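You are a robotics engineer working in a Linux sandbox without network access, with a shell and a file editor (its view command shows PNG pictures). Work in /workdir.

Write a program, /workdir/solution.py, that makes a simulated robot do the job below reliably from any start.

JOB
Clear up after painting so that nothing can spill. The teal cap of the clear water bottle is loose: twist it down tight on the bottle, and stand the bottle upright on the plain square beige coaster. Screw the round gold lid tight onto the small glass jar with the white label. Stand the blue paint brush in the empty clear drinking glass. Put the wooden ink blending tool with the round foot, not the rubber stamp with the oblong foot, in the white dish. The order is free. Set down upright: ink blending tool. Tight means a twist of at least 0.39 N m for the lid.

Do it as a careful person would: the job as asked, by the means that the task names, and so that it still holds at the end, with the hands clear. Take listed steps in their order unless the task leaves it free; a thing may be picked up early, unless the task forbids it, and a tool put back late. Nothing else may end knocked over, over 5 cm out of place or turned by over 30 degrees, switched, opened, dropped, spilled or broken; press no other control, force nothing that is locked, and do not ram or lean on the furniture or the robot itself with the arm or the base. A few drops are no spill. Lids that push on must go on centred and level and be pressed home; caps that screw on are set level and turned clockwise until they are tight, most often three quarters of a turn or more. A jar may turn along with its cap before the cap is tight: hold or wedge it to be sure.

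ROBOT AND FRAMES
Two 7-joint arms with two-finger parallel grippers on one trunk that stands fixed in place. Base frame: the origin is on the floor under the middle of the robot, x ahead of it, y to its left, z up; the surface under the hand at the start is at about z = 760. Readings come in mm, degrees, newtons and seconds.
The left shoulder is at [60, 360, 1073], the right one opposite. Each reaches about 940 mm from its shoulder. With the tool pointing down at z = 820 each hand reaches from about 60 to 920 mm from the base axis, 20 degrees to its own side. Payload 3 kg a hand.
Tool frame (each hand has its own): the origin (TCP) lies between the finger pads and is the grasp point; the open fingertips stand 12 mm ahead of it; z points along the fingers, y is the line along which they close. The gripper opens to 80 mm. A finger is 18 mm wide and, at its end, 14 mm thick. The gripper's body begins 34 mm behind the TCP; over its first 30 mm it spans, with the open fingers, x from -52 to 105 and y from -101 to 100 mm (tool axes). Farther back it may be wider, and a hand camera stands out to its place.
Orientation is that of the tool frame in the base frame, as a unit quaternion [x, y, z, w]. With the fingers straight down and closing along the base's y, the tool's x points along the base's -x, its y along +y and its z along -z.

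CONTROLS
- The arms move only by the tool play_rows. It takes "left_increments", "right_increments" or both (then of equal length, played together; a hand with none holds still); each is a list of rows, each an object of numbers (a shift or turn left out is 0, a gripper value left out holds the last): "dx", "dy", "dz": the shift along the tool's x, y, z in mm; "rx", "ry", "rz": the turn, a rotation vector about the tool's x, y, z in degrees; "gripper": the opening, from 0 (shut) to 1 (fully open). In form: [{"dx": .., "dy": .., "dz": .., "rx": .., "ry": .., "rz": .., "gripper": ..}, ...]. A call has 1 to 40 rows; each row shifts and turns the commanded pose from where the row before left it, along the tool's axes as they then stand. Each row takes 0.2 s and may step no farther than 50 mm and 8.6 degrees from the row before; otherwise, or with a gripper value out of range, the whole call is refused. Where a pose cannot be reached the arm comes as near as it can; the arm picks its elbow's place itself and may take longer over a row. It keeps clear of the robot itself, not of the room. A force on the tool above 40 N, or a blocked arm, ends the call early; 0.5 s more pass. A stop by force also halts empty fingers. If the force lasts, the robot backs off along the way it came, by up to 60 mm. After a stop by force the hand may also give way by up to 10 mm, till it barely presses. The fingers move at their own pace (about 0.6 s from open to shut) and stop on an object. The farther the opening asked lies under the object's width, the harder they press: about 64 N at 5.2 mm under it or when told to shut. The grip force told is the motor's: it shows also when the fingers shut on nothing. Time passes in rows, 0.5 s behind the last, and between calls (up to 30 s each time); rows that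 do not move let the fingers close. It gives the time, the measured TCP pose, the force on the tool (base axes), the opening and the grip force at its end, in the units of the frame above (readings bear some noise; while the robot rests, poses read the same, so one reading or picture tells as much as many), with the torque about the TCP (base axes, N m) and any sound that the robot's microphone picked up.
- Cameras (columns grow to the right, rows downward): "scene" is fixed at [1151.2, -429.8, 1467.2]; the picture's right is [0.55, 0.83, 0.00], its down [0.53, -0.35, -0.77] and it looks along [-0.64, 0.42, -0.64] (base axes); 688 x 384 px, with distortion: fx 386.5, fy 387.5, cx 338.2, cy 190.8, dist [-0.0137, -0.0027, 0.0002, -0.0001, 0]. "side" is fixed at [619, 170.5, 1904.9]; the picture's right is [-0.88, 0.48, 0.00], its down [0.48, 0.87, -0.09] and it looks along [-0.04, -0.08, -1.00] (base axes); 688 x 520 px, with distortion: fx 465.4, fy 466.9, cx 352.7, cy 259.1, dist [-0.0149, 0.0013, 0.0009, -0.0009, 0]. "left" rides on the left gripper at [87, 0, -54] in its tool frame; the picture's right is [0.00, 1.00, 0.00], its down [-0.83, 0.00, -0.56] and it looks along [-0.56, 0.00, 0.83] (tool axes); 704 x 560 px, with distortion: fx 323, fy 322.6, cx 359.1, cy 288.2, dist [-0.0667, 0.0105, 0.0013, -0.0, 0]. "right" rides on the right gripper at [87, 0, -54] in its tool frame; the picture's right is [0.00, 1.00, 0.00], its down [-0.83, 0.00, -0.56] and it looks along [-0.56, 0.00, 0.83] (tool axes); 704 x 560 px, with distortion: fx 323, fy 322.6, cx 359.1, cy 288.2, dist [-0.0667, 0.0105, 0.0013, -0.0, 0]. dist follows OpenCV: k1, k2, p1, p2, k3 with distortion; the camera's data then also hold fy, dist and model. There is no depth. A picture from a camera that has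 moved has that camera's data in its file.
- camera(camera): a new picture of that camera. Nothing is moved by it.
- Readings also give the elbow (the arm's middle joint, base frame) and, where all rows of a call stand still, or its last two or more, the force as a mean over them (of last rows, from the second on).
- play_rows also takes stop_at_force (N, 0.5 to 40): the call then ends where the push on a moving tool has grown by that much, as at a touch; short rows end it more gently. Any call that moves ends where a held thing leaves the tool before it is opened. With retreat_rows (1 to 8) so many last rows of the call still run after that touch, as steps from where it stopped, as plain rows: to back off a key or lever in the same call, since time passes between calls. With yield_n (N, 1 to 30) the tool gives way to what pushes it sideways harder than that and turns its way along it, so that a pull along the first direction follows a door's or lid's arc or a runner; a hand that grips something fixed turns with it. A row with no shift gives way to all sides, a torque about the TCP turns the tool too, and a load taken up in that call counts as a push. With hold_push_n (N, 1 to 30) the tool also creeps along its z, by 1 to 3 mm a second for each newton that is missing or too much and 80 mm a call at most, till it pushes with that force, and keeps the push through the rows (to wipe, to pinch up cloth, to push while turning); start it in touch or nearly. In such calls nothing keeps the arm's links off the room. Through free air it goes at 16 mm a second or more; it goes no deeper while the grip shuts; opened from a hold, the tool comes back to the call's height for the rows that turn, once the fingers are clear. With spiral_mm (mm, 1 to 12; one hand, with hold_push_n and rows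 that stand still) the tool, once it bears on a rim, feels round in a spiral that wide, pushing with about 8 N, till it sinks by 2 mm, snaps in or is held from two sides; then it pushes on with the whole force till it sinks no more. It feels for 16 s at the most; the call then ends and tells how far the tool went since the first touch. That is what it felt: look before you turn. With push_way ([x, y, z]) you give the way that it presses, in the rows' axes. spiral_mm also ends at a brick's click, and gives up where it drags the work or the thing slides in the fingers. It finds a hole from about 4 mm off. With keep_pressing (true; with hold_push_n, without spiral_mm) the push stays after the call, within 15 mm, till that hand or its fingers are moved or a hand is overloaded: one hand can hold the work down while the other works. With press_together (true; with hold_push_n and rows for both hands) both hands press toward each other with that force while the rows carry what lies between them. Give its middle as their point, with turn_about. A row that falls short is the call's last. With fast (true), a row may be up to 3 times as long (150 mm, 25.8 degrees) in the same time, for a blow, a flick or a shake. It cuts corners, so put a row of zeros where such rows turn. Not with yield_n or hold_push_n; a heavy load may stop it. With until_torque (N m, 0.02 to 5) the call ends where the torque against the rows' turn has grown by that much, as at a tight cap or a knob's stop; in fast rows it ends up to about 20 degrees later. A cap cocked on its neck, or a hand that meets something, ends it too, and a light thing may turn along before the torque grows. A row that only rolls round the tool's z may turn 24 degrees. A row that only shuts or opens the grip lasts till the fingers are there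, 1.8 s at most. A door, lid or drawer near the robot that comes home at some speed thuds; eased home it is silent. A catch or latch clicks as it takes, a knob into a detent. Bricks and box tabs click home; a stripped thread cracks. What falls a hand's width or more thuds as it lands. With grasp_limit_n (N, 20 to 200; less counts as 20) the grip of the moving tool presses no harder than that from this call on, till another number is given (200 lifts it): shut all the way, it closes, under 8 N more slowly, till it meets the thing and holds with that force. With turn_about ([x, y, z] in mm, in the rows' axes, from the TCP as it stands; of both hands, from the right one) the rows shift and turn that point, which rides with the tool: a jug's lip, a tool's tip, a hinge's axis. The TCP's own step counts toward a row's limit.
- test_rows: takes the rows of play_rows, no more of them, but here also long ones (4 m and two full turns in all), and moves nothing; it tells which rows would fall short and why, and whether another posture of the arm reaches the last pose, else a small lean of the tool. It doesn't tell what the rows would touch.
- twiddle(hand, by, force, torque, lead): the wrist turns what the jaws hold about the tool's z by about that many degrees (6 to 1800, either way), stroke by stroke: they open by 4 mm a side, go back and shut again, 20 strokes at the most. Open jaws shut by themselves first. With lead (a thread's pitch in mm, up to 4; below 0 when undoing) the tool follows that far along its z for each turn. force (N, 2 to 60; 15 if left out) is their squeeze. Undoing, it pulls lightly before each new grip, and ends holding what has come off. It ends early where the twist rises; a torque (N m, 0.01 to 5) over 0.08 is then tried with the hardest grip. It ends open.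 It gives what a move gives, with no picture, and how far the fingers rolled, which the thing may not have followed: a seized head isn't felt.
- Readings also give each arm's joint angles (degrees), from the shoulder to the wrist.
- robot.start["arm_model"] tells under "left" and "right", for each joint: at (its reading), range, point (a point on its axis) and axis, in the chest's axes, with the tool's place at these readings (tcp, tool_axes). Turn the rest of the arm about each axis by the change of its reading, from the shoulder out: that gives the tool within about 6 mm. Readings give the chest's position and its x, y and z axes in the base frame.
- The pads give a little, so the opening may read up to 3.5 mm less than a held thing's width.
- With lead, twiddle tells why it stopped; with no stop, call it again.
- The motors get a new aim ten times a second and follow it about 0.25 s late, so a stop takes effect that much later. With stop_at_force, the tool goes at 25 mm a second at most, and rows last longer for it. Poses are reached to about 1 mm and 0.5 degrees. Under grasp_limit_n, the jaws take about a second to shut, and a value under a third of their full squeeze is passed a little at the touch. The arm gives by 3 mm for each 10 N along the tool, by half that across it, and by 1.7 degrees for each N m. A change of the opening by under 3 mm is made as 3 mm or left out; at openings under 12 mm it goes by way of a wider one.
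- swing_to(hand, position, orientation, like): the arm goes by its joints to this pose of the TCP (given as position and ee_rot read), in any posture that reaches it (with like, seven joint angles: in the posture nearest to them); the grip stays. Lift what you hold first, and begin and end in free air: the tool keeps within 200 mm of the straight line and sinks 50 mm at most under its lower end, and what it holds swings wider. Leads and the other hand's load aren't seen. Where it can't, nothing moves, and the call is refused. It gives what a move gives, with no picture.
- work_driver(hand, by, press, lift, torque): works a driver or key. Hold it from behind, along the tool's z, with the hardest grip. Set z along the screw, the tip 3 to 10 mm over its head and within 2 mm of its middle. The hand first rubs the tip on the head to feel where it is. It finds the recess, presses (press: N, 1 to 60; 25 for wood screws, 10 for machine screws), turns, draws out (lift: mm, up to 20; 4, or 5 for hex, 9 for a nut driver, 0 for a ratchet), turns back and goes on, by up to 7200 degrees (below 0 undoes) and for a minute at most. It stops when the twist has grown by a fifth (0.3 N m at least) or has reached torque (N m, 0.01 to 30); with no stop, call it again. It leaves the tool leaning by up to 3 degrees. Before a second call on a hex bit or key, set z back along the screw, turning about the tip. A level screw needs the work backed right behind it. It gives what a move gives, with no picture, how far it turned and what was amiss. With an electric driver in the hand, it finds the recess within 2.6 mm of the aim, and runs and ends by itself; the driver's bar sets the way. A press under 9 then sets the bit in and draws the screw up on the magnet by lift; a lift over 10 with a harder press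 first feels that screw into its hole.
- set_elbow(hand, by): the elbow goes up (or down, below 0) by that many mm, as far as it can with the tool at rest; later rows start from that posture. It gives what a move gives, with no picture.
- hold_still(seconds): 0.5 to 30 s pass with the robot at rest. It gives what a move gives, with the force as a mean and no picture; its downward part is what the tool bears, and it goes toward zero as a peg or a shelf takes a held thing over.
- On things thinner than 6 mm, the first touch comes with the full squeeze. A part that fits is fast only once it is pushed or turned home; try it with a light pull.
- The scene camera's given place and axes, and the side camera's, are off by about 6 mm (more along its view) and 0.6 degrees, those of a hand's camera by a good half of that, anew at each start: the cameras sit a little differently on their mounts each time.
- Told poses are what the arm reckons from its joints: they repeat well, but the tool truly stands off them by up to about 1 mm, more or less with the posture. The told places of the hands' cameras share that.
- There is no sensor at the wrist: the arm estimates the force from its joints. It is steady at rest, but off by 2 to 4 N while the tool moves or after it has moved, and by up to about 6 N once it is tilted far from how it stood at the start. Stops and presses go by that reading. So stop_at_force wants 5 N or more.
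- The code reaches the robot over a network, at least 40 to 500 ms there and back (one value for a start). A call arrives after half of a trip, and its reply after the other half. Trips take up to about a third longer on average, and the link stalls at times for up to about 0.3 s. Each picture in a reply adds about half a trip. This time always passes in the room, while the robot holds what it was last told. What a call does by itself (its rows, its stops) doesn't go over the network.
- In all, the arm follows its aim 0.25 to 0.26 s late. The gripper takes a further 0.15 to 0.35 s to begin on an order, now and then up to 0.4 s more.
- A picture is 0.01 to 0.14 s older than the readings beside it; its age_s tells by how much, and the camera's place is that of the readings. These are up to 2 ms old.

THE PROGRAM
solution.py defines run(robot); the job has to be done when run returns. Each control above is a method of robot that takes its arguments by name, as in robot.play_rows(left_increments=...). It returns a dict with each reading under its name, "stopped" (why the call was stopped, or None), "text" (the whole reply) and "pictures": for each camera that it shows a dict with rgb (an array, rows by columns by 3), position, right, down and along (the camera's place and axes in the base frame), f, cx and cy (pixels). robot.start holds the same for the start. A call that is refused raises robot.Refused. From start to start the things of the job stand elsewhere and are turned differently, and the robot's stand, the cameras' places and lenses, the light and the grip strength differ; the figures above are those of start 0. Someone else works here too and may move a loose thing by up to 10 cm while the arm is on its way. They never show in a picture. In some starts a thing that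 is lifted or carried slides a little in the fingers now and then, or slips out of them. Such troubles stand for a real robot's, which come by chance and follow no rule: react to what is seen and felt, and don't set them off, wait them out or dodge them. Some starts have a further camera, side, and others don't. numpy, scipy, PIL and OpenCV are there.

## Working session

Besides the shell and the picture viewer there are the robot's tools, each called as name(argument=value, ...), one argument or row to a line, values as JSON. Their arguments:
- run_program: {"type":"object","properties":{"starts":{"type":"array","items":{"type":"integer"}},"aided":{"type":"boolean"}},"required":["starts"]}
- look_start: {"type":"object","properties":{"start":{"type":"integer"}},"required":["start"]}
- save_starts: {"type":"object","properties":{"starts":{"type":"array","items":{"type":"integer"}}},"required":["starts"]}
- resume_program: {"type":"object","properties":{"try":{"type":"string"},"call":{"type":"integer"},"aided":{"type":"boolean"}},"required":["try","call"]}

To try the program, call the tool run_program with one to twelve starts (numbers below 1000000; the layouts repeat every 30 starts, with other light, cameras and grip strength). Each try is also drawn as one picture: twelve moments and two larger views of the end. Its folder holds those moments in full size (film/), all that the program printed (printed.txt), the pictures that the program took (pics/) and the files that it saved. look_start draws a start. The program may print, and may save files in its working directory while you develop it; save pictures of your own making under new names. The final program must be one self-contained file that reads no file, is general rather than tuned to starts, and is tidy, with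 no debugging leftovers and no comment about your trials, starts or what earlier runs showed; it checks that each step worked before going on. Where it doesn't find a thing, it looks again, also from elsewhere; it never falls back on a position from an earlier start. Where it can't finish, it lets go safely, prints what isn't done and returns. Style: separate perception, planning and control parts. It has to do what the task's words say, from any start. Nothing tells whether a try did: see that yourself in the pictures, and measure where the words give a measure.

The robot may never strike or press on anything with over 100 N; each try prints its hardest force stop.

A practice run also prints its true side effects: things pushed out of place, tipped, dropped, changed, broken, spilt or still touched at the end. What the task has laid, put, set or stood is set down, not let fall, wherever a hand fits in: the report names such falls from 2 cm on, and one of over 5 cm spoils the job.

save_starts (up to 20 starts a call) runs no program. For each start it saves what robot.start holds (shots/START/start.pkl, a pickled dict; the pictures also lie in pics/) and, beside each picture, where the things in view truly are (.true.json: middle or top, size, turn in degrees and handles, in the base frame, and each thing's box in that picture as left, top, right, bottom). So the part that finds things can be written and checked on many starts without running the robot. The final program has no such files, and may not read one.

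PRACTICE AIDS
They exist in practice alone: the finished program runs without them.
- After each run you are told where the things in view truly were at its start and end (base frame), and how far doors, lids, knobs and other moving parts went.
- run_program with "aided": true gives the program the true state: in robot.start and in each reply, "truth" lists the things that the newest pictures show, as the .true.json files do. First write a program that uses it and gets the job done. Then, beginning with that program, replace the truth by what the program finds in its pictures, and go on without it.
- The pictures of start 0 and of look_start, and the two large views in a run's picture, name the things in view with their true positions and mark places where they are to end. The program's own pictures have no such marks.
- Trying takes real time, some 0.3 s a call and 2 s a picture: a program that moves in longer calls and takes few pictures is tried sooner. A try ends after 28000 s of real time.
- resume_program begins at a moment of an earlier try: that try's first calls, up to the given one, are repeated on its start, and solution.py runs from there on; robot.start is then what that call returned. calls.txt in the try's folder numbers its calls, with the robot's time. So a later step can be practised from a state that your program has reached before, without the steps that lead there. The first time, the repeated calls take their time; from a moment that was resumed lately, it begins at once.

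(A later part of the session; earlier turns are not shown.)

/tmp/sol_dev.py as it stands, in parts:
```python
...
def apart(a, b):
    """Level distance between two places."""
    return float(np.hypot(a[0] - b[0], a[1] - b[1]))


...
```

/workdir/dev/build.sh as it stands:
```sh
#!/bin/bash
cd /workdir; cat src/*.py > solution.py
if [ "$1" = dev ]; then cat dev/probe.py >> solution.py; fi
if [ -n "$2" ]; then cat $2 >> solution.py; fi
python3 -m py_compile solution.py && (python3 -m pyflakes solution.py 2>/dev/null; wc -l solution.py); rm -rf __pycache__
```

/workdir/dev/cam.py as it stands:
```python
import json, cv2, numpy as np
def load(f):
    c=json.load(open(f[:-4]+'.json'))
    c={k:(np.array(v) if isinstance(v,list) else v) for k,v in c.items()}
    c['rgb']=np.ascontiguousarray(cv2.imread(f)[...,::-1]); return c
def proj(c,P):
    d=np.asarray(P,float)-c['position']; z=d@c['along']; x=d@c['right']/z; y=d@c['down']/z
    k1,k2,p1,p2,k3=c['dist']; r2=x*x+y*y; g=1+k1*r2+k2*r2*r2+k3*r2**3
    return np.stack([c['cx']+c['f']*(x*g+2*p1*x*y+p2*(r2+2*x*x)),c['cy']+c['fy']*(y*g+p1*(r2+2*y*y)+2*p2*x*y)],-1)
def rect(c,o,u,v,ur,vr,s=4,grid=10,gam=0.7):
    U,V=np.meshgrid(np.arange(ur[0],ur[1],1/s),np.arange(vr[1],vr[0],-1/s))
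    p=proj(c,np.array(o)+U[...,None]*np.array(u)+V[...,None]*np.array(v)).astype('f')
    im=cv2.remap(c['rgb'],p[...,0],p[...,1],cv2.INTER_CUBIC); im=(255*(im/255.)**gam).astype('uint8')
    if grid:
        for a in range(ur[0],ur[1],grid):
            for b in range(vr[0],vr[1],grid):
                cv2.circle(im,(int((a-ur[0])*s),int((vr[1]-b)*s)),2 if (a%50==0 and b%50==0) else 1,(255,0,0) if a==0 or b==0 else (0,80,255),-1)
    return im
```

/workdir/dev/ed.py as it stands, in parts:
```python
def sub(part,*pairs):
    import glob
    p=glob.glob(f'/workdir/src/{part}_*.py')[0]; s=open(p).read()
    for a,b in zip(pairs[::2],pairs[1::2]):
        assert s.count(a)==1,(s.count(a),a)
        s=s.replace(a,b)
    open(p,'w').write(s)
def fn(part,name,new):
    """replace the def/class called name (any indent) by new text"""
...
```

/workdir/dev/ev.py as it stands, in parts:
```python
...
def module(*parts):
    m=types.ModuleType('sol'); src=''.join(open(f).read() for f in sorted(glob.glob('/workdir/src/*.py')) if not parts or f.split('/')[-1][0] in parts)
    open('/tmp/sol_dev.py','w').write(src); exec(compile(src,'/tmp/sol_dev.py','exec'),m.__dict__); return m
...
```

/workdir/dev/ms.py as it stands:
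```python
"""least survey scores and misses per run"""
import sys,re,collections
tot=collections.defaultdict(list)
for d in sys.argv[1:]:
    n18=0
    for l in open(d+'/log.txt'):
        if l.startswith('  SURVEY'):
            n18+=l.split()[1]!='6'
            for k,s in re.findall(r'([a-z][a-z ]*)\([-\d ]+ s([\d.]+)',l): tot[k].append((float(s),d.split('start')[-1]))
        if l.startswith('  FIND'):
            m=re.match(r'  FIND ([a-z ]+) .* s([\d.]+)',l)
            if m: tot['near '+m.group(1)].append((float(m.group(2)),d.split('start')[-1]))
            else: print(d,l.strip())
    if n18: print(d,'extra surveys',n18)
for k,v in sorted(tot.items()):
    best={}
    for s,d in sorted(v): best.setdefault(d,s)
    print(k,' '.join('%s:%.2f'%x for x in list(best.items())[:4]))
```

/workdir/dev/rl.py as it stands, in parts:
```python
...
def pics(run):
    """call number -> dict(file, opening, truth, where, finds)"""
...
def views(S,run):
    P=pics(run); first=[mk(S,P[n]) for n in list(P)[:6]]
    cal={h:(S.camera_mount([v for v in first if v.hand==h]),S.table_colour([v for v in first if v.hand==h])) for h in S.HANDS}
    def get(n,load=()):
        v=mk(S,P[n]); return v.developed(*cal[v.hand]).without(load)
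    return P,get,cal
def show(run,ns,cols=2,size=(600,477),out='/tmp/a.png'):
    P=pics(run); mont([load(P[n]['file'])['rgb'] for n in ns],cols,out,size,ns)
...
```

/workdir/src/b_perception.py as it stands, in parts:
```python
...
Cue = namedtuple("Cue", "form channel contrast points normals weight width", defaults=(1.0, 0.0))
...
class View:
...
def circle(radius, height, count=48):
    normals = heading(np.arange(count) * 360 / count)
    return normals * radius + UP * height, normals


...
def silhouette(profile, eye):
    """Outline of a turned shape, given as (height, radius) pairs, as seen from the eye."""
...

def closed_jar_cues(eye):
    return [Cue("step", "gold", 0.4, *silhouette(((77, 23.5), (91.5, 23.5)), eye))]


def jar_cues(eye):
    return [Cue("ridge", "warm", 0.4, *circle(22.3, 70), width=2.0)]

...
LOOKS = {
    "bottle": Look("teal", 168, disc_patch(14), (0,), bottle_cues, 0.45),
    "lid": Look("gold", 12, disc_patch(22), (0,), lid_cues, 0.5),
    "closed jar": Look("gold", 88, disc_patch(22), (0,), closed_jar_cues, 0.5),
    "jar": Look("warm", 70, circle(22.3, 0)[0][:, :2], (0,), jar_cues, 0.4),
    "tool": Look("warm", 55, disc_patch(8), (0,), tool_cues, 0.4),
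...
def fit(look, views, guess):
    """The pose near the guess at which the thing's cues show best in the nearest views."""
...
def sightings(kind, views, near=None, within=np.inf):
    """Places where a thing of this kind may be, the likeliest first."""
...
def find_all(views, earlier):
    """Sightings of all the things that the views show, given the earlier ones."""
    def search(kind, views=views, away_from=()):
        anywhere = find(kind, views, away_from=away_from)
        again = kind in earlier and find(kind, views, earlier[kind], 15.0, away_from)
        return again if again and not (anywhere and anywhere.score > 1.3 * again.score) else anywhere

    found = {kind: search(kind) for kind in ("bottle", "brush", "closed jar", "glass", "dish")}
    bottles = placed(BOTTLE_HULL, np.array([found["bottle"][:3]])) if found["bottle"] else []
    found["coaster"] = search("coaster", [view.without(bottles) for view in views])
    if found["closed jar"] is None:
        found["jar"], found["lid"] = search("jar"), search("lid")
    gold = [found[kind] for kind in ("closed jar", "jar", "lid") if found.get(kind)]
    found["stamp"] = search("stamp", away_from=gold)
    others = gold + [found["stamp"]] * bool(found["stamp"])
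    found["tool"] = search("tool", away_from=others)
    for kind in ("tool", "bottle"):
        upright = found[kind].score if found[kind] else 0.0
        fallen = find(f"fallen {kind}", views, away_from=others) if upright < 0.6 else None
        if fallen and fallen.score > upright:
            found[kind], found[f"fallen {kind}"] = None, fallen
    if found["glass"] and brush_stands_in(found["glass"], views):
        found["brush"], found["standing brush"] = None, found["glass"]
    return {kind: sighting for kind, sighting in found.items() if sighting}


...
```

```bash
cd /workdir && grep -n " CAM" runs/022_start71/log.txt | awk '{print $1,$3}' | tr '\n' ' '; python3 - <<'E'
import sys; sys.path.insert(0,'dev')
from rl import *
P=pics('022_start71'); ns=list(P)
print(ns[:30])
show('022_start71',[ns[8+3],ns[8+5],ns[8+0],ns[25]],2)
E
```

```text
3:2 survey._views_from 4:3 survey._views_from 6:5 survey._views_from 7:6 survey._views_from 9:8 survey._views_from 10:9 survey._views_from 16:14 confirm.look_at 23:20 carry_to.look_at 31:27 survey._views_from 32:28 survey._views_from 34:30 survey._views_from 35:31 survey._views_from 37:33 survey._views_from 38:34 survey._views_from 44:39 confirm.look_at 55:49 confirm.look_at 60:53 confirm.look_at 85:77 confirm.look_at 92:83 carry_to.look_at 100:90 survey._views_from 101:91 survey._views_from 103:93 survey._views_from 104:94 survey._views_from 106:96 survey._views_from 107:97 survey._views_from 113:102 confirm.look_at 120:108 confirm.look_at 137:123 survey._views_from 138:124 survey._views_from 140:126 survey._views_from 141:127 survey._views_from 143:129 survey._views_from 144:130 survey._views_from 150:135 confirm.look_at 157:141 confirm.look_at 174:156 survey._views_from 175:157 survey._views_from 177:159 survey._views_from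 178:160 survey._views_from 180:162 survey._views_from 181:163 survey._views_from 187:168 confirm.look_at 194:174 confirm.look_at 211:189 survey._views_from 212:190 survey._views_from 214:192 survey._views_from 215:193 survey._views_from 217:195 survey._views_from 218:196 survey._views_from 224:201 confirm.look_at 237:213 survey._views_from 238:214 survey._views_from 240:216 survey._views_from 241:217 survey._views_from 243:219 survey._views_from 244:220 survey._views_from 251:226 confirm.look_at 260:234 carry_to.look_at 270:243 survey._views_from 271:244 survey._views_from 273:246 survey._views_from 274:247 survey._views_from 276:249 survey._views_from 277:250 survey._views_from 283:255 confirm.look_at 290:261 confirm.look_at 307:276 survey._views_from 308:277 survey._views_from 310:279 survey._views_from 311:280 survey._views_from 313:282 survey._views_from 314:283 survey._views_from [2, 3, 5, 6, 8, 9, 14, 20, 27, 28, 30, 31, 33, 34, 39, 49, 53, 77, 83, 90, 91, 93, 94, 96, 97, 102, 108, 123, 124, 126]
```

View /tmp/a.png

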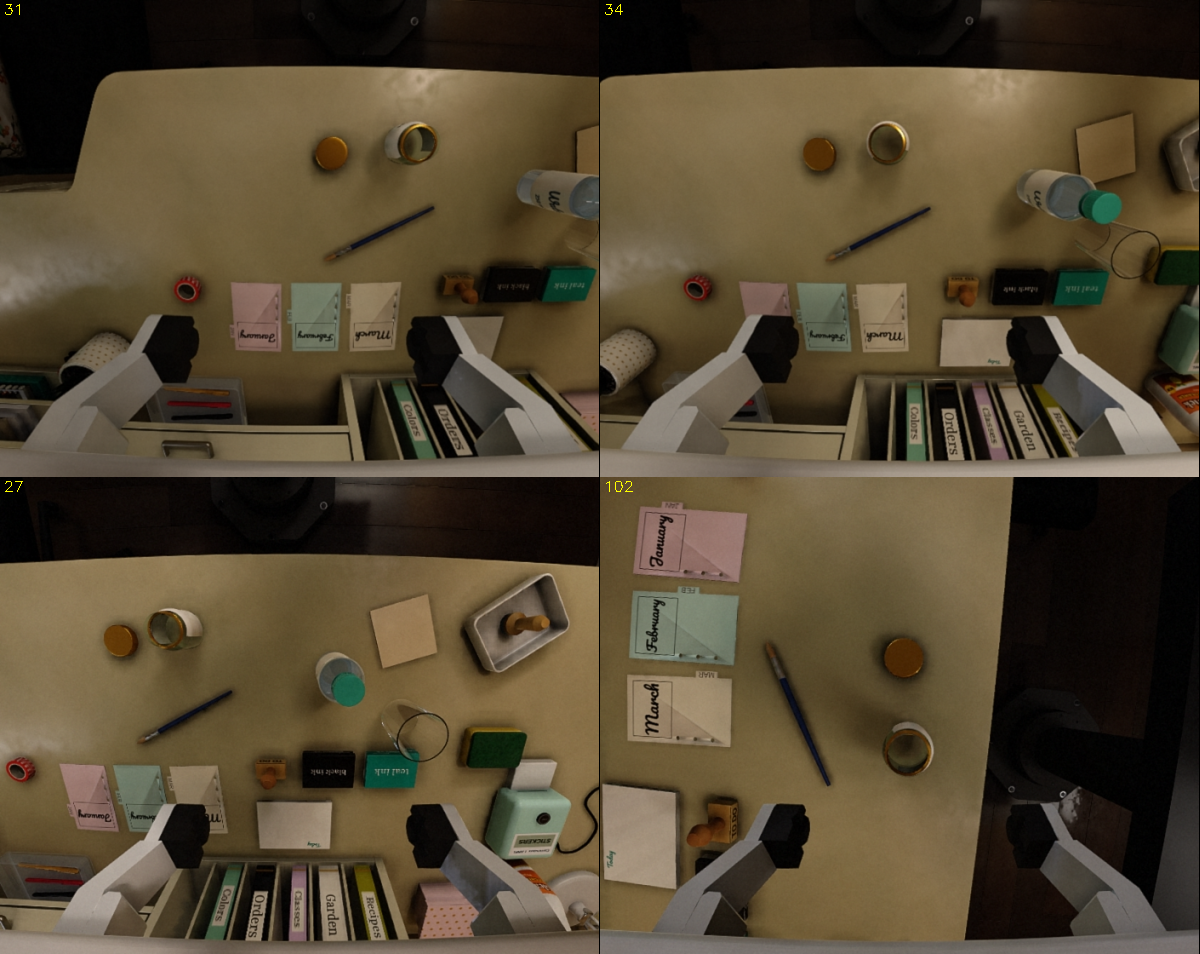

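```bash
cd /workdir && cat dev/ed.py; cat dev/pm.py; cat dev/pm2.py; ls runs | tr '\n' ' '; sed -n 1,40p dev/ev.py
```

```text
def sub(part,*pairs):
    import glob
    p=glob.glob(f'/workdir/src/{part}_*.py')[0]; s=open(p).read()
    for a,b in zip(pairs[::2],pairs[1::2]):
        assert s.count(a)==1,(s.count(a),a)
        s=s.replace(a,b)
    open(p,'w').write(s)
def fn(part,name,new):
    """replace the def/class called name (any indent) by new text"""
    import glob,re
    p=glob.glob(f'/workdir/src/{part}_*.py')[0]; L=open(p).read().split('\n')
    idx=[i for i,l in enumerate(L) if re.match(r'\s*(def|class) '+name+r'\b',l)]; assert len(idx)==1,(name,idx)
    i=idx[0]; ind=len(L[i])-len(L[i].lstrip()); j=i+1
    while j<len(L) and (not L[j].strip() or len(L[j])-len(L[j].lstrip())>ind): j+=1
    k=j
    while not L[k-1].strip(): k-=1
    L[i:(k if new else j)]=new.strip('\n').split('\n') if new else []
    open(p,'w').write('\n'.join(L))
"""true/false score margins, joint vs per-camera fits, on first and last surveys"""
import sys; sys.path.insert(0,'/workdir/dev')
from rl import *
import pickle,cv2; cv2.setNumThreads(1)
S=module('a','b'); res=[]
for run in sys.argv[2:]:
    run=run.split('/')[-1]
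    P,get,cal=views(S,run); groups=[]; g=[]
    for n,p in P.items():
        if '_views_from' in p['where'] and abs(p['tcp'][2]-1125)<10:
            g.append(n)
            if len(g)==6: groups.append(g); g=[]
        else: g=[]
    for gi,g in enumerate((groups[0],groups[-1])):
        V=[get(k) for k in g]; T=P[g[-1]]['truth']
        if not all(k in T for k in ('lid','brush','bottle','coaster','dish','glass','tool','jar')): continue
        closed=T['lid'][2]>830; tr=dict(T); tr['closed jar']=T['lid'] if closed else None
        if closed: tr['lid']=tr['jar']=0
        if T['brush'][2]>800: tr['brush']=None
        bott=S.placed(S.BOTTLE_HULL,np.array([(*T['bottle'][:2],0)]))
        for k in ('bottle','brush','glass','dish','coaster','jar','tool','closed jar'):
            if tr[k]==0: continue
            W=[v.without(bott) for v in V] if k=='coaster' else V
            look=S.LOOKS[k]; poses=S.guesses(look,W,S.AREA,8)
            if k in S.LYING:
                m=look.patch[:,0].mean(); poses+=[(*((x,y)+2*m*S.heading(yaw)[:2]),yaw+180) for x,y,yaw in poses]
            row=[run[-3:].strip('t'),gi,k]
            for sets in ([W],):
                F=[S.fit(look,w,q) for q in poses for w in sets]
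                ok=lambda f: tr[k] is not None and S.apart(f,tr[k])<12
                gd=max([f for f in F if ok(f)],key=lambda f:f.score,default=None)
                row+=[gd.score if gd else 0,max([f.score for f in F if not ok(f)]+[0]),S.apart(gd,tr[k]) if gd else 0]
            res.append(row+row[3:]+[tr[k] is not None])
    pickle.dump(res,open(sys.argv[1],'wb'))
import pickle,sys,numpy as np
R=sum([pickle.load(open(f,'rb')) for f in sys.argv[1:]],[])
for k in sorted({r[2] for r in R}):
    for name,o in (('joint',3),):
        Q=[r for r in R if r[2]==k]; P=[r for r in Q if r[9]]
        print(k[:7].ljust(7),name,'true',' '.join('%s/%d:%.2f'%(r[0],r[1],r[o]) for r in sorted(P,key=lambda r:r[o])[:4]),'| false',' '.join('%s/%d:%.2f'%(r[0],r[1],r[o+1]) for r in sorted(Q,key=lambda r:-r[o+1])[:3]),'| margin %.2f err %.1f/%.1f'%(min(r[o]-r[o+1] for r in P if r[o]),np.mean([r[o+2] for r in P]),max(r[o+2] for r in P)))
003_start0 004_start0 005_start1 005_start12 005_start13 005_start15 005_start19 005_start2 005_start20 005_start24 005_start3 005_start5 005_start7 005_start9 006_start10 007_start1 008_start1 009_start1 009_start10 010_start1 011_start1 012_start1 013_start31 013_start6 013_start9 014_start32 014_start34 014_start41 014_start42 014_start43 014_start44 014_start51 014_start59 015_start34 015_start38 015_start42 015_start44 015_start46 015_start47 015_start48 015_start52 015_start53 015_start55 015_start56 015_start57 016_start44 017_start44 018_start63 018_start65 018_start67 018_start72 018_start74 018_start75 018_start78 018_start79 018_start80 018_start82 018_start83 018_start85 019_start105 019_start113 019_start60 019_start61 019_start62 019_start66 019_start70 019_start84 019_start88 019_start95 020_start100 020_start135 020_start64 020_start68 020_start69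 020_start71 020_start73 020_start76 020_start81 020_start89 021_start100 022_start135 022_start64 022_start68 022_start69 022_start71 022_start73 022_start76 022_start77 022_start81 022_start89 import sys,glob,time,types,warnings; sys.path.insert(0,'/workdir/dev')
from cam import load; from tr import *; from mont import *
def module(*parts):
    m=types.ModuleType('sol'); src=''.join(open(f).read() for f in sorted(glob.glob('/workdir/src/*.py')) if not parts or f.split('/')[-1][0] in parts)
    open('/tmp/sol_dev.py','w').write(src); exec(compile(src,'/tmp/sol_dev.py','exec'),m.__dict__); return m
CAMAX=np.array([[0,1,0],[-.8268,0,-.5625],[-.5625,0,.8268]]); CAMP=np.array([86.67,0,-53.49])
def mkview(S,f,opening=79.9):
    c=load(f); R=np.array([c['right'],c['down'],c['along']]).T@CAMAX
    v=S.View(*(['x'] if 'Aspect' in S.__dict__ else []),c,c['position']-R@CAMP,R,opening); v.file=f; v.hand='left' if 'left' in f else 'right'; return v
NAMES={'water bottle':'bottle','chipboard blank':'coaster','clip jar':'jar','paint brush':'brush','ink blending tool':'tool','sponge dish':'dish','brush water glass':'glass','rubber stamp':'stamp'}
def layout(s):
    o={}
    for t in truth(s%30):
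        n=NAMES.get(t['name'])
        if t['name']=='lid' and t['size'][0]>40: n='lid'
        if n: o[n]=(t['centre'][0],t['centre'][1],t['yaw'])
    o['stamp']=(o['lid'][0]+220,o['lid'][1]+230,-90); o['brush']=(*o['brush'][:2],o['brush'][2]+180)
    return o
def survey(S,d):
    fs=[f for f in sorted(glob.glob(d+'/pics/*.png')) if '000_' not in f and ('left' in f or 'right' in f)][:6]
    V=[mkview(S,f) for f in fs]; cal={}
    for h in ('left','right'):
        W=[v for v in V if v.hand==h]; cal[h]=(S.camera_mount(W),S.table_colour(W))
        pass
    return [v.developed(*cal[v.hand]) for v in V],cal
if __name__=='__main__':
    S=module('a','b')
    for d in sys.argv[1:]:
        s=int(d.split('start')[-1]); t0=time.time(); V,cal=survey(S,d); L=layout(s); out=[]
        for k in S.LOOKS:
            F=S.sightings(k,V); t=L.get(k,(0,0,0))
            ok=lambda f: S.apart(f,t)<10 and (k!='brush' or abs((f.yaw-t[2]+180)%360-180)<5)
            g=[f for f in F if ok(f)]; b=[f.score for f in F if not ok(f)]
            out.append('%s %s/%02d'%(k[:4],'%.1f:%02d'%(S.apart(g[0],t),g[0].score*100) if g else '--',100*max(b+[0])))
        print(s,' '.join(out),'%.0fs'%(time.time()-t0))
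```

```bash
cd /workdir && cat > dev/cj.py <<'E'
"""open vs closed jar scores"""
import sys; sys.path.insert(0,'/workdir/dev')
from rl import *
import cv2,pickle; cv2.setNumThreads(1)
S=module('a','b'); res=[]
L=S.LOOKS['closed jar']
deep=L._replace(cues=lambda eye:[S.Cue("step","gold",0.4,*S.circle(23.5,91.5),width=10.0)])
both=L._replace(cues=lambda eye:[S.Cue("step", "gold", 0.4, *S.silhouette(((77, 23.5), (91.5, 23.5)), eye)),S.Cue("step","gold",0.4,*S.circle(23.5,91.5),width=10.0)])
for run in sys.argv[2:]:
    run=run.split('/')[-1]
    try: P,get,cal=views(S,run)
    except Exception as e: print(run,e); continue
    groups=[]; g=[]
    for n,p in P.items():
        if '_views_from' in p['where'] and abs(p['tcp'][2]-1125)<10:
            g.append(n)
            if len(g)==6: groups.append(g); g=[]
        else: g=[]
    for g in (groups[min(1,len(groups)-1)],groups[-1])[:1+(len(groups)>2)]:
        V=[get(k) for k in g]; T=P[g[-1]]['truth']
        if 'lid' not in T or 'jar' not in T: continue
        closed=T['lid'][2]>830; q=(*T['jar'][:2],0)
        lid=S.sightings('lid',V)
        res.append((run,closed,[S.fit(l,V,q).score for l in (L,deep,both,S.LOOKS['jar'])],max([f.score for f in lid if not closed and S.apart(f,T['lid'])<10]+[0]),max([f.score for f in lid if closed or S.apart(f,T['lid'])>25]+[0])))
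    pickle.dump(res,open(sys.argv[1],'wb'))
E
(python3 dev/cj.py /tmp/cj1.pkl runs/018* runs/020* runs/021* > /tmp/o1 2>&1 &  python3 dev/cj.py /tmp/cj2.pkl runs/019* runs/022* runs/015_start{38,42,46,47,48} >/tmp/o2 2>&1; wait); cat /tmp/o1 /tmp/o2
cat > dev/cj2.py <<'E'
import pickle,numpy as np
R=pickle.load(open('/tmp/cj1.pkl','rb'))+pickle.load(open('/tmp/cj2.pkl','rb'))
for closed in (False,True):
    Q=[r for r in R if r[1]==closed]; A=np.array([r[2]+[r[3],r[4]] for r in Q])
    print('closed' if closed else 'open',len(Q))
    for i,n in enumerate(('old','deep','both','jar','lid true','lid false')): print('  ',n,np.round(np.sort(A[:,i])[[0,1,2,len(Q)//2,-3,-2,-1]],2),Q[A[:,i].argmin()][0],Q[A[:,i].argmax()][0])
E
python3 dev/cj2.py
```

```text
open 50
   old [0.21 0.21 0.23 0.36 0.48 0.5  0.5 ] 018_start74 022_start71
   deep [0.11 0.12 0.13 0.22 0.32 0.36 0.36] 020_start69 020_start100
   both [0.17 0.17 0.17 0.22 0.27 0.28 0.29] 020_start69 018_start83
   jar [0.68 0.71 0.72 0.78 0.88 0.92 0.92] 022_start81 022_start73
   lid true [0.83 0.83 0.84 0.88 0.91 0.91 0.91] 018_start75 018_start80
   lid false [0.   0.   0.   0.28 0.31 0.31 0.32] 018_start63 018_start72
closed 36
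   old [0.79 0.84 0.85 0.91 0.94 0.95 0.95] 018_start78 015_start46
   deep [0.72 0.78 0.92 0.99 0.99 0.99 0.99] 021_start100 019_start66
   both [0.75 0.76 0.82 0.93 0.96 0.96 0.96] 021_start100 015_start46
   jar [-0.05 -0.04 -0.04 -0.03  0.05  0.06  0.06] 015_start48 021_start100
   lid true [0. 0. 0. 0. 0. 0. 0.] 018_start63 018_start63
   lid false [0.25 0.26 0.27 0.29 0.32 0.33 0.34] 019_start66 019_start88
```

```bash
cd /workdir && python3 - <<'E'
import sys; sys.path.insert(0,'dev')
from ed import *
fn('b','closed_jar_cues','''
def closed_jar_cues(eye):
    """The lid is gold from its outline to its middle, unlike the ring on the neck of the open jar."""
    return [Cue("step", "gold", 0.4, *silhouette(((77, 23.5), (91.5, 23.5)), eye)),
            Cue("step", "gold", 0.4, *circle(23.5, 91.5), width=10.0)]
''')
sub('b','''    found = {kind: search(kind) for kind in ("bottle", "brush", "closed jar", "glass", "dish")}
''','''    found = {kind: search(kind) for kind in ("bottle", "brush", "lid", "closed jar", "glass", "dish")}
''','''    if found["closed jar"] is None:
        found["jar"], found["lid"] = search("jar"), search("lid")
''','''    if found["lid"] and found["closed jar"]:
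        found[min("lid", "closed jar", key=lambda kind: found[kind].score)] = None
    if found["closed jar"] is None:
        found["jar"] = search("jar")
''')
E
cat > dev/sv.py <<'E'
"""replay single-view finds of one kind"""
import sys; sys.path.insert(0,'/workdir/dev')
from rl import *
import cv2; cv2.setNumThreads(1)
S=module('a','b'); kind=sys.argv[1]; out=[]
for run in sys.argv[2:]:
    run=run.split('/')[-1]
    P,get,cal=views(S,run)
    for n,p in P.items():
        for f in p['finds']:
            if f.startswith(kind) and ' s' in f:
                t=p['truth'][{'closed jar':'lid','bottle':'cap'}.get(kind,kind)]
                if kind=='closed jar' and t[2]<830: t=p['truth']['jar']; tag='OPEN'
                else: tag=''
                s=S.sightings(kind,[get(n)],(t[0]+2,t[1]-2,0),20)[0]
                out.append((round(s.score,2),f.split(' s')[1][:4],round(S.apart(s,t),1),run[:3]+run[9:],n,tag))
out.sort(); print(len(out)); print(*out[:22],sep='\n'); print(sorted([o for o in out if not o[5]],key=lambda o:-o[2])[:6]); print(np.mean([o[2] for o in out if not o[5]]))
E
python3 dev/sv.py "closed jar" runs/018* runs/019* runs/021* runs/022*; grep -h "FIND closed jar" runs/019*/log.txt runs/022_start[^7]*/log.txt | awk '{e=sqrt($9*$9+$10*$10); s+=e; n++; if(e>m)m=e} END {print s/n,m}'
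```

```text
100
(0.12, '0.44', 25.4, '02271', 261, 'OPEN')
(0.14, '0.45', 13.0, '02271', 141, 'OPEN')
(0.15, '0.44', 25.3, '02271', 174, 'OPEN')
(0.15, '0.46', 11.2, '02271', 108, 'OPEN')
(0.25, '0.56', 2.0, '02271', 102, 'OPEN')
(0.26, '0.56', 1.9, '02271', 255, 'OPEN')
(0.26, '0.58', 5.1, '02271', 168, 'OPEN')
(0.27, '0.58', 4.8, '02271', 135, 'OPEN')
(0.74, '0.65', 1.0, '01970', 151, '')
(0.76, '0.68', 1.0, '01988', 139, '')
(0.76, '0.84', 0.8, '01962', 119, '')
(0.78, '0.70', 1.7, '01883', 127, '')
(0.78, '0.72', 1.8, '01962', 188, '')
(0.79, '0.71', 2.5, '01878', 131, '')
(0.8, '0.70', 6.1, '021100', 128, '')
(0.81, '0.73', 0.6, '01961', 127, '')
(0.81, '0.76', 1.1, '01962', 136, '')
(0.82, '0.75', 1.2, '01879', 162, '')
(0.82, '0.76', 0.8, '019113', 129, '')
(0.84, '0.77', 1.2, '02273', 142, '')
(0.85, '0.78', 1.4, '02273', 125, '')
(0.85, '0.78', 2.6, '01970', 127, '')
[(0.8, '0.70', 6.1, '021100', 128, ''), (0.96, '0.94', 3.9, '01961', 121, ''), (0.95, '0.92', 3.7, '02264', 121, ''), (0.97, '0.97', 3.3, '01988', 198, ''), (0.94, '0.91', 3.1, '01879', 156, ''), (0.97, '0.95', 3.0, '01883', 121, '')]
1.535869565217391
1.67436 3.98497
```

```bash
cd /workdir && grep "FIND closed" runs/021_start100/log.txt; python3 dev/rl.py 021_start100 124 128 2>&1 | tail -1; python3 - <<'E'
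import sys; sys.path.insert(0,'dev')
from rl import *
P=pics('021_start100'); print([n for n in P if any('closed' in f for f in P[n]['finds'])])
show('021_start100',[n for n in P if any('closed' in f for f in P[n]['finds'])])
E
```

```text
  FIND closed jar 477.4 -52.8 0.0 s0.95 err 1.4 0.2
  FIND closed jar 475.1 -47.1 0.0 s0.70 err -0.9 5.9
KeyError: 124
[122, 128]
```

View /tmp/a.png

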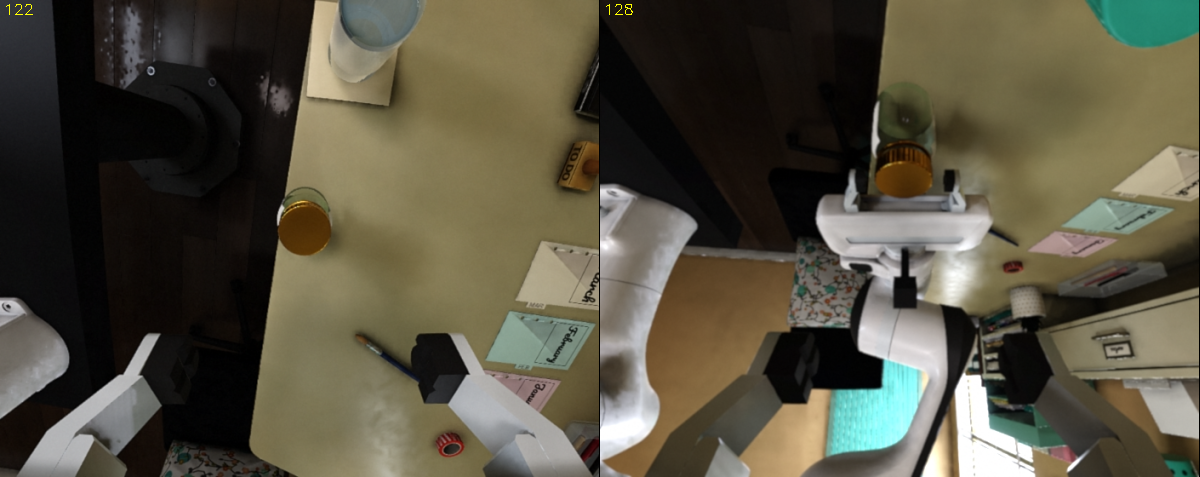

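```bash
cd /workdir && (python3 dev/pm.py /tmp/p1.pkl runs/021* runs/022_start{135,64,68,69} runs/019_start{60,61,62,66} > /tmp/o1 2>&1 &  python3 dev/pm.py /tmp/p2.pkl runs/022_start{71,73,76,77,81,89} runs/019_start{70,84,88} >/tmp/o2 2>&1; wait); cat /tmp/o1 /tmp/o2; python3 dev/pm2.py /tmp/p1.pkl /tmp/p2.pkl; python3 dev/ms.py runs/021* runs/022*
```

```text
bottle  joint true 135/1:0.60 60/1:0.78 69/1:0.83 68/1:0.83 | false 64/1:0.22 60/0:0.22 64/0:0.22 | margin 0.49 err 1.5/3.1
brush   joint true 60/0:0.83 89/0:0.83 84/0:0.85 88/0:0.85 | false 135/0:0.60 61/0:0.58 68/0:0.57 | margin 0.27 err 2.1/4.3
closed  joint true 100/1:0.75 70/1:0.76 61/1:0.89 60/1:0.91 | false 135/0:0.45 135/1:0.43 68/0:0.40 | margin 0.52 err 1.9/3.3
coaster joint true 73/1:0.82 69/1:0.84 89/1:0.84 84/1:0.84 | false 84/1:0.52 81/0:0.48 84/0:0.48 | margin 0.32 err 1.7/3.2
dish    joint true 60/0:0.53 135/0:0.53 60/1:0.57 88/0:0.59 | false 84/0:0.30 70/1:0.27 100/1:0.27 | margin 0.33 err 2.3/5.4
glass   joint true 84/1:0.58 88/1:0.58 77/1:0.60 89/1:0.61 | false 69/0:0.37 69/1:0.36 76/1:0.35 | margin 0.25 err 1.4/3.3
jar     joint true 71/1:0.72 60/0:0.72 71/0:0.73 66/0:0.73 | false 60/0:0.21 88/0:0.20 69/0:0.19 | margin 0.51 err 1.5/4.1
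tool    joint true 60/1:0.00 73/0:0.70 100/1:0.74 100/0:0.76 | false 76/0:0.56 76/1:0.55 100/0:0.54 | margin 0.18 err 1.7/3.8
bottle 135:0.59 69:0.82 68:0.83 71:0.83
brush 89:0.83 76:0.85 100:0.86 64:0.86
closed jar 71:0.47 100:0.84 77:0.88 89:0.88
coaster 135:0.81 73:0.82 69:0.83 77:0.83
dish 135:0.53 100:0.60 64:0.61 71:0.63
glass 77:0.60 89:0.61 68:0.67 76:0.68
jar 81:0.68 71:0.73 100:0.74 89:0.74
lid 68:0.86 100:0.87 135:0.87 89:0.87
near bottle 100:0.63 73:0.67 68:0.68 76:0.72
near brush 81:0.86 73:0.88 89:0.89 71:0.90
near closed jar 71:0.44 100:0.70 73:0.77 64:0.83
near coaster 69:0.76 100:0.77 68:0.77 135:0.78
near dish 64:0.63 76:0.66 73:0.70 89:0.70
near glass 77:0.51 68:0.80 89:0.90 135:0.94
near jar 81:0.85 64:0.86 69:0.86 73:0.87
near lid 89:0.85 68:0.94 100:0.95 135:0.95
near tool 73:0.73 100:0.89 89:0.90 77:0.94
stamp 81:0.39 71:0.46 69:0.47 77:0.48
standing brush 77:0.60 89:0.61 68:0.67 76:0.68
tool 73:0.70 100:0.75 76:0.79 81:0.81
```

```bash
cd /workdir && dev/build.sh && awk 'length>120' solution.py | wc -l && cp solution.py dev/solution_v023.py
```

```text
1691 solution.py
0
```

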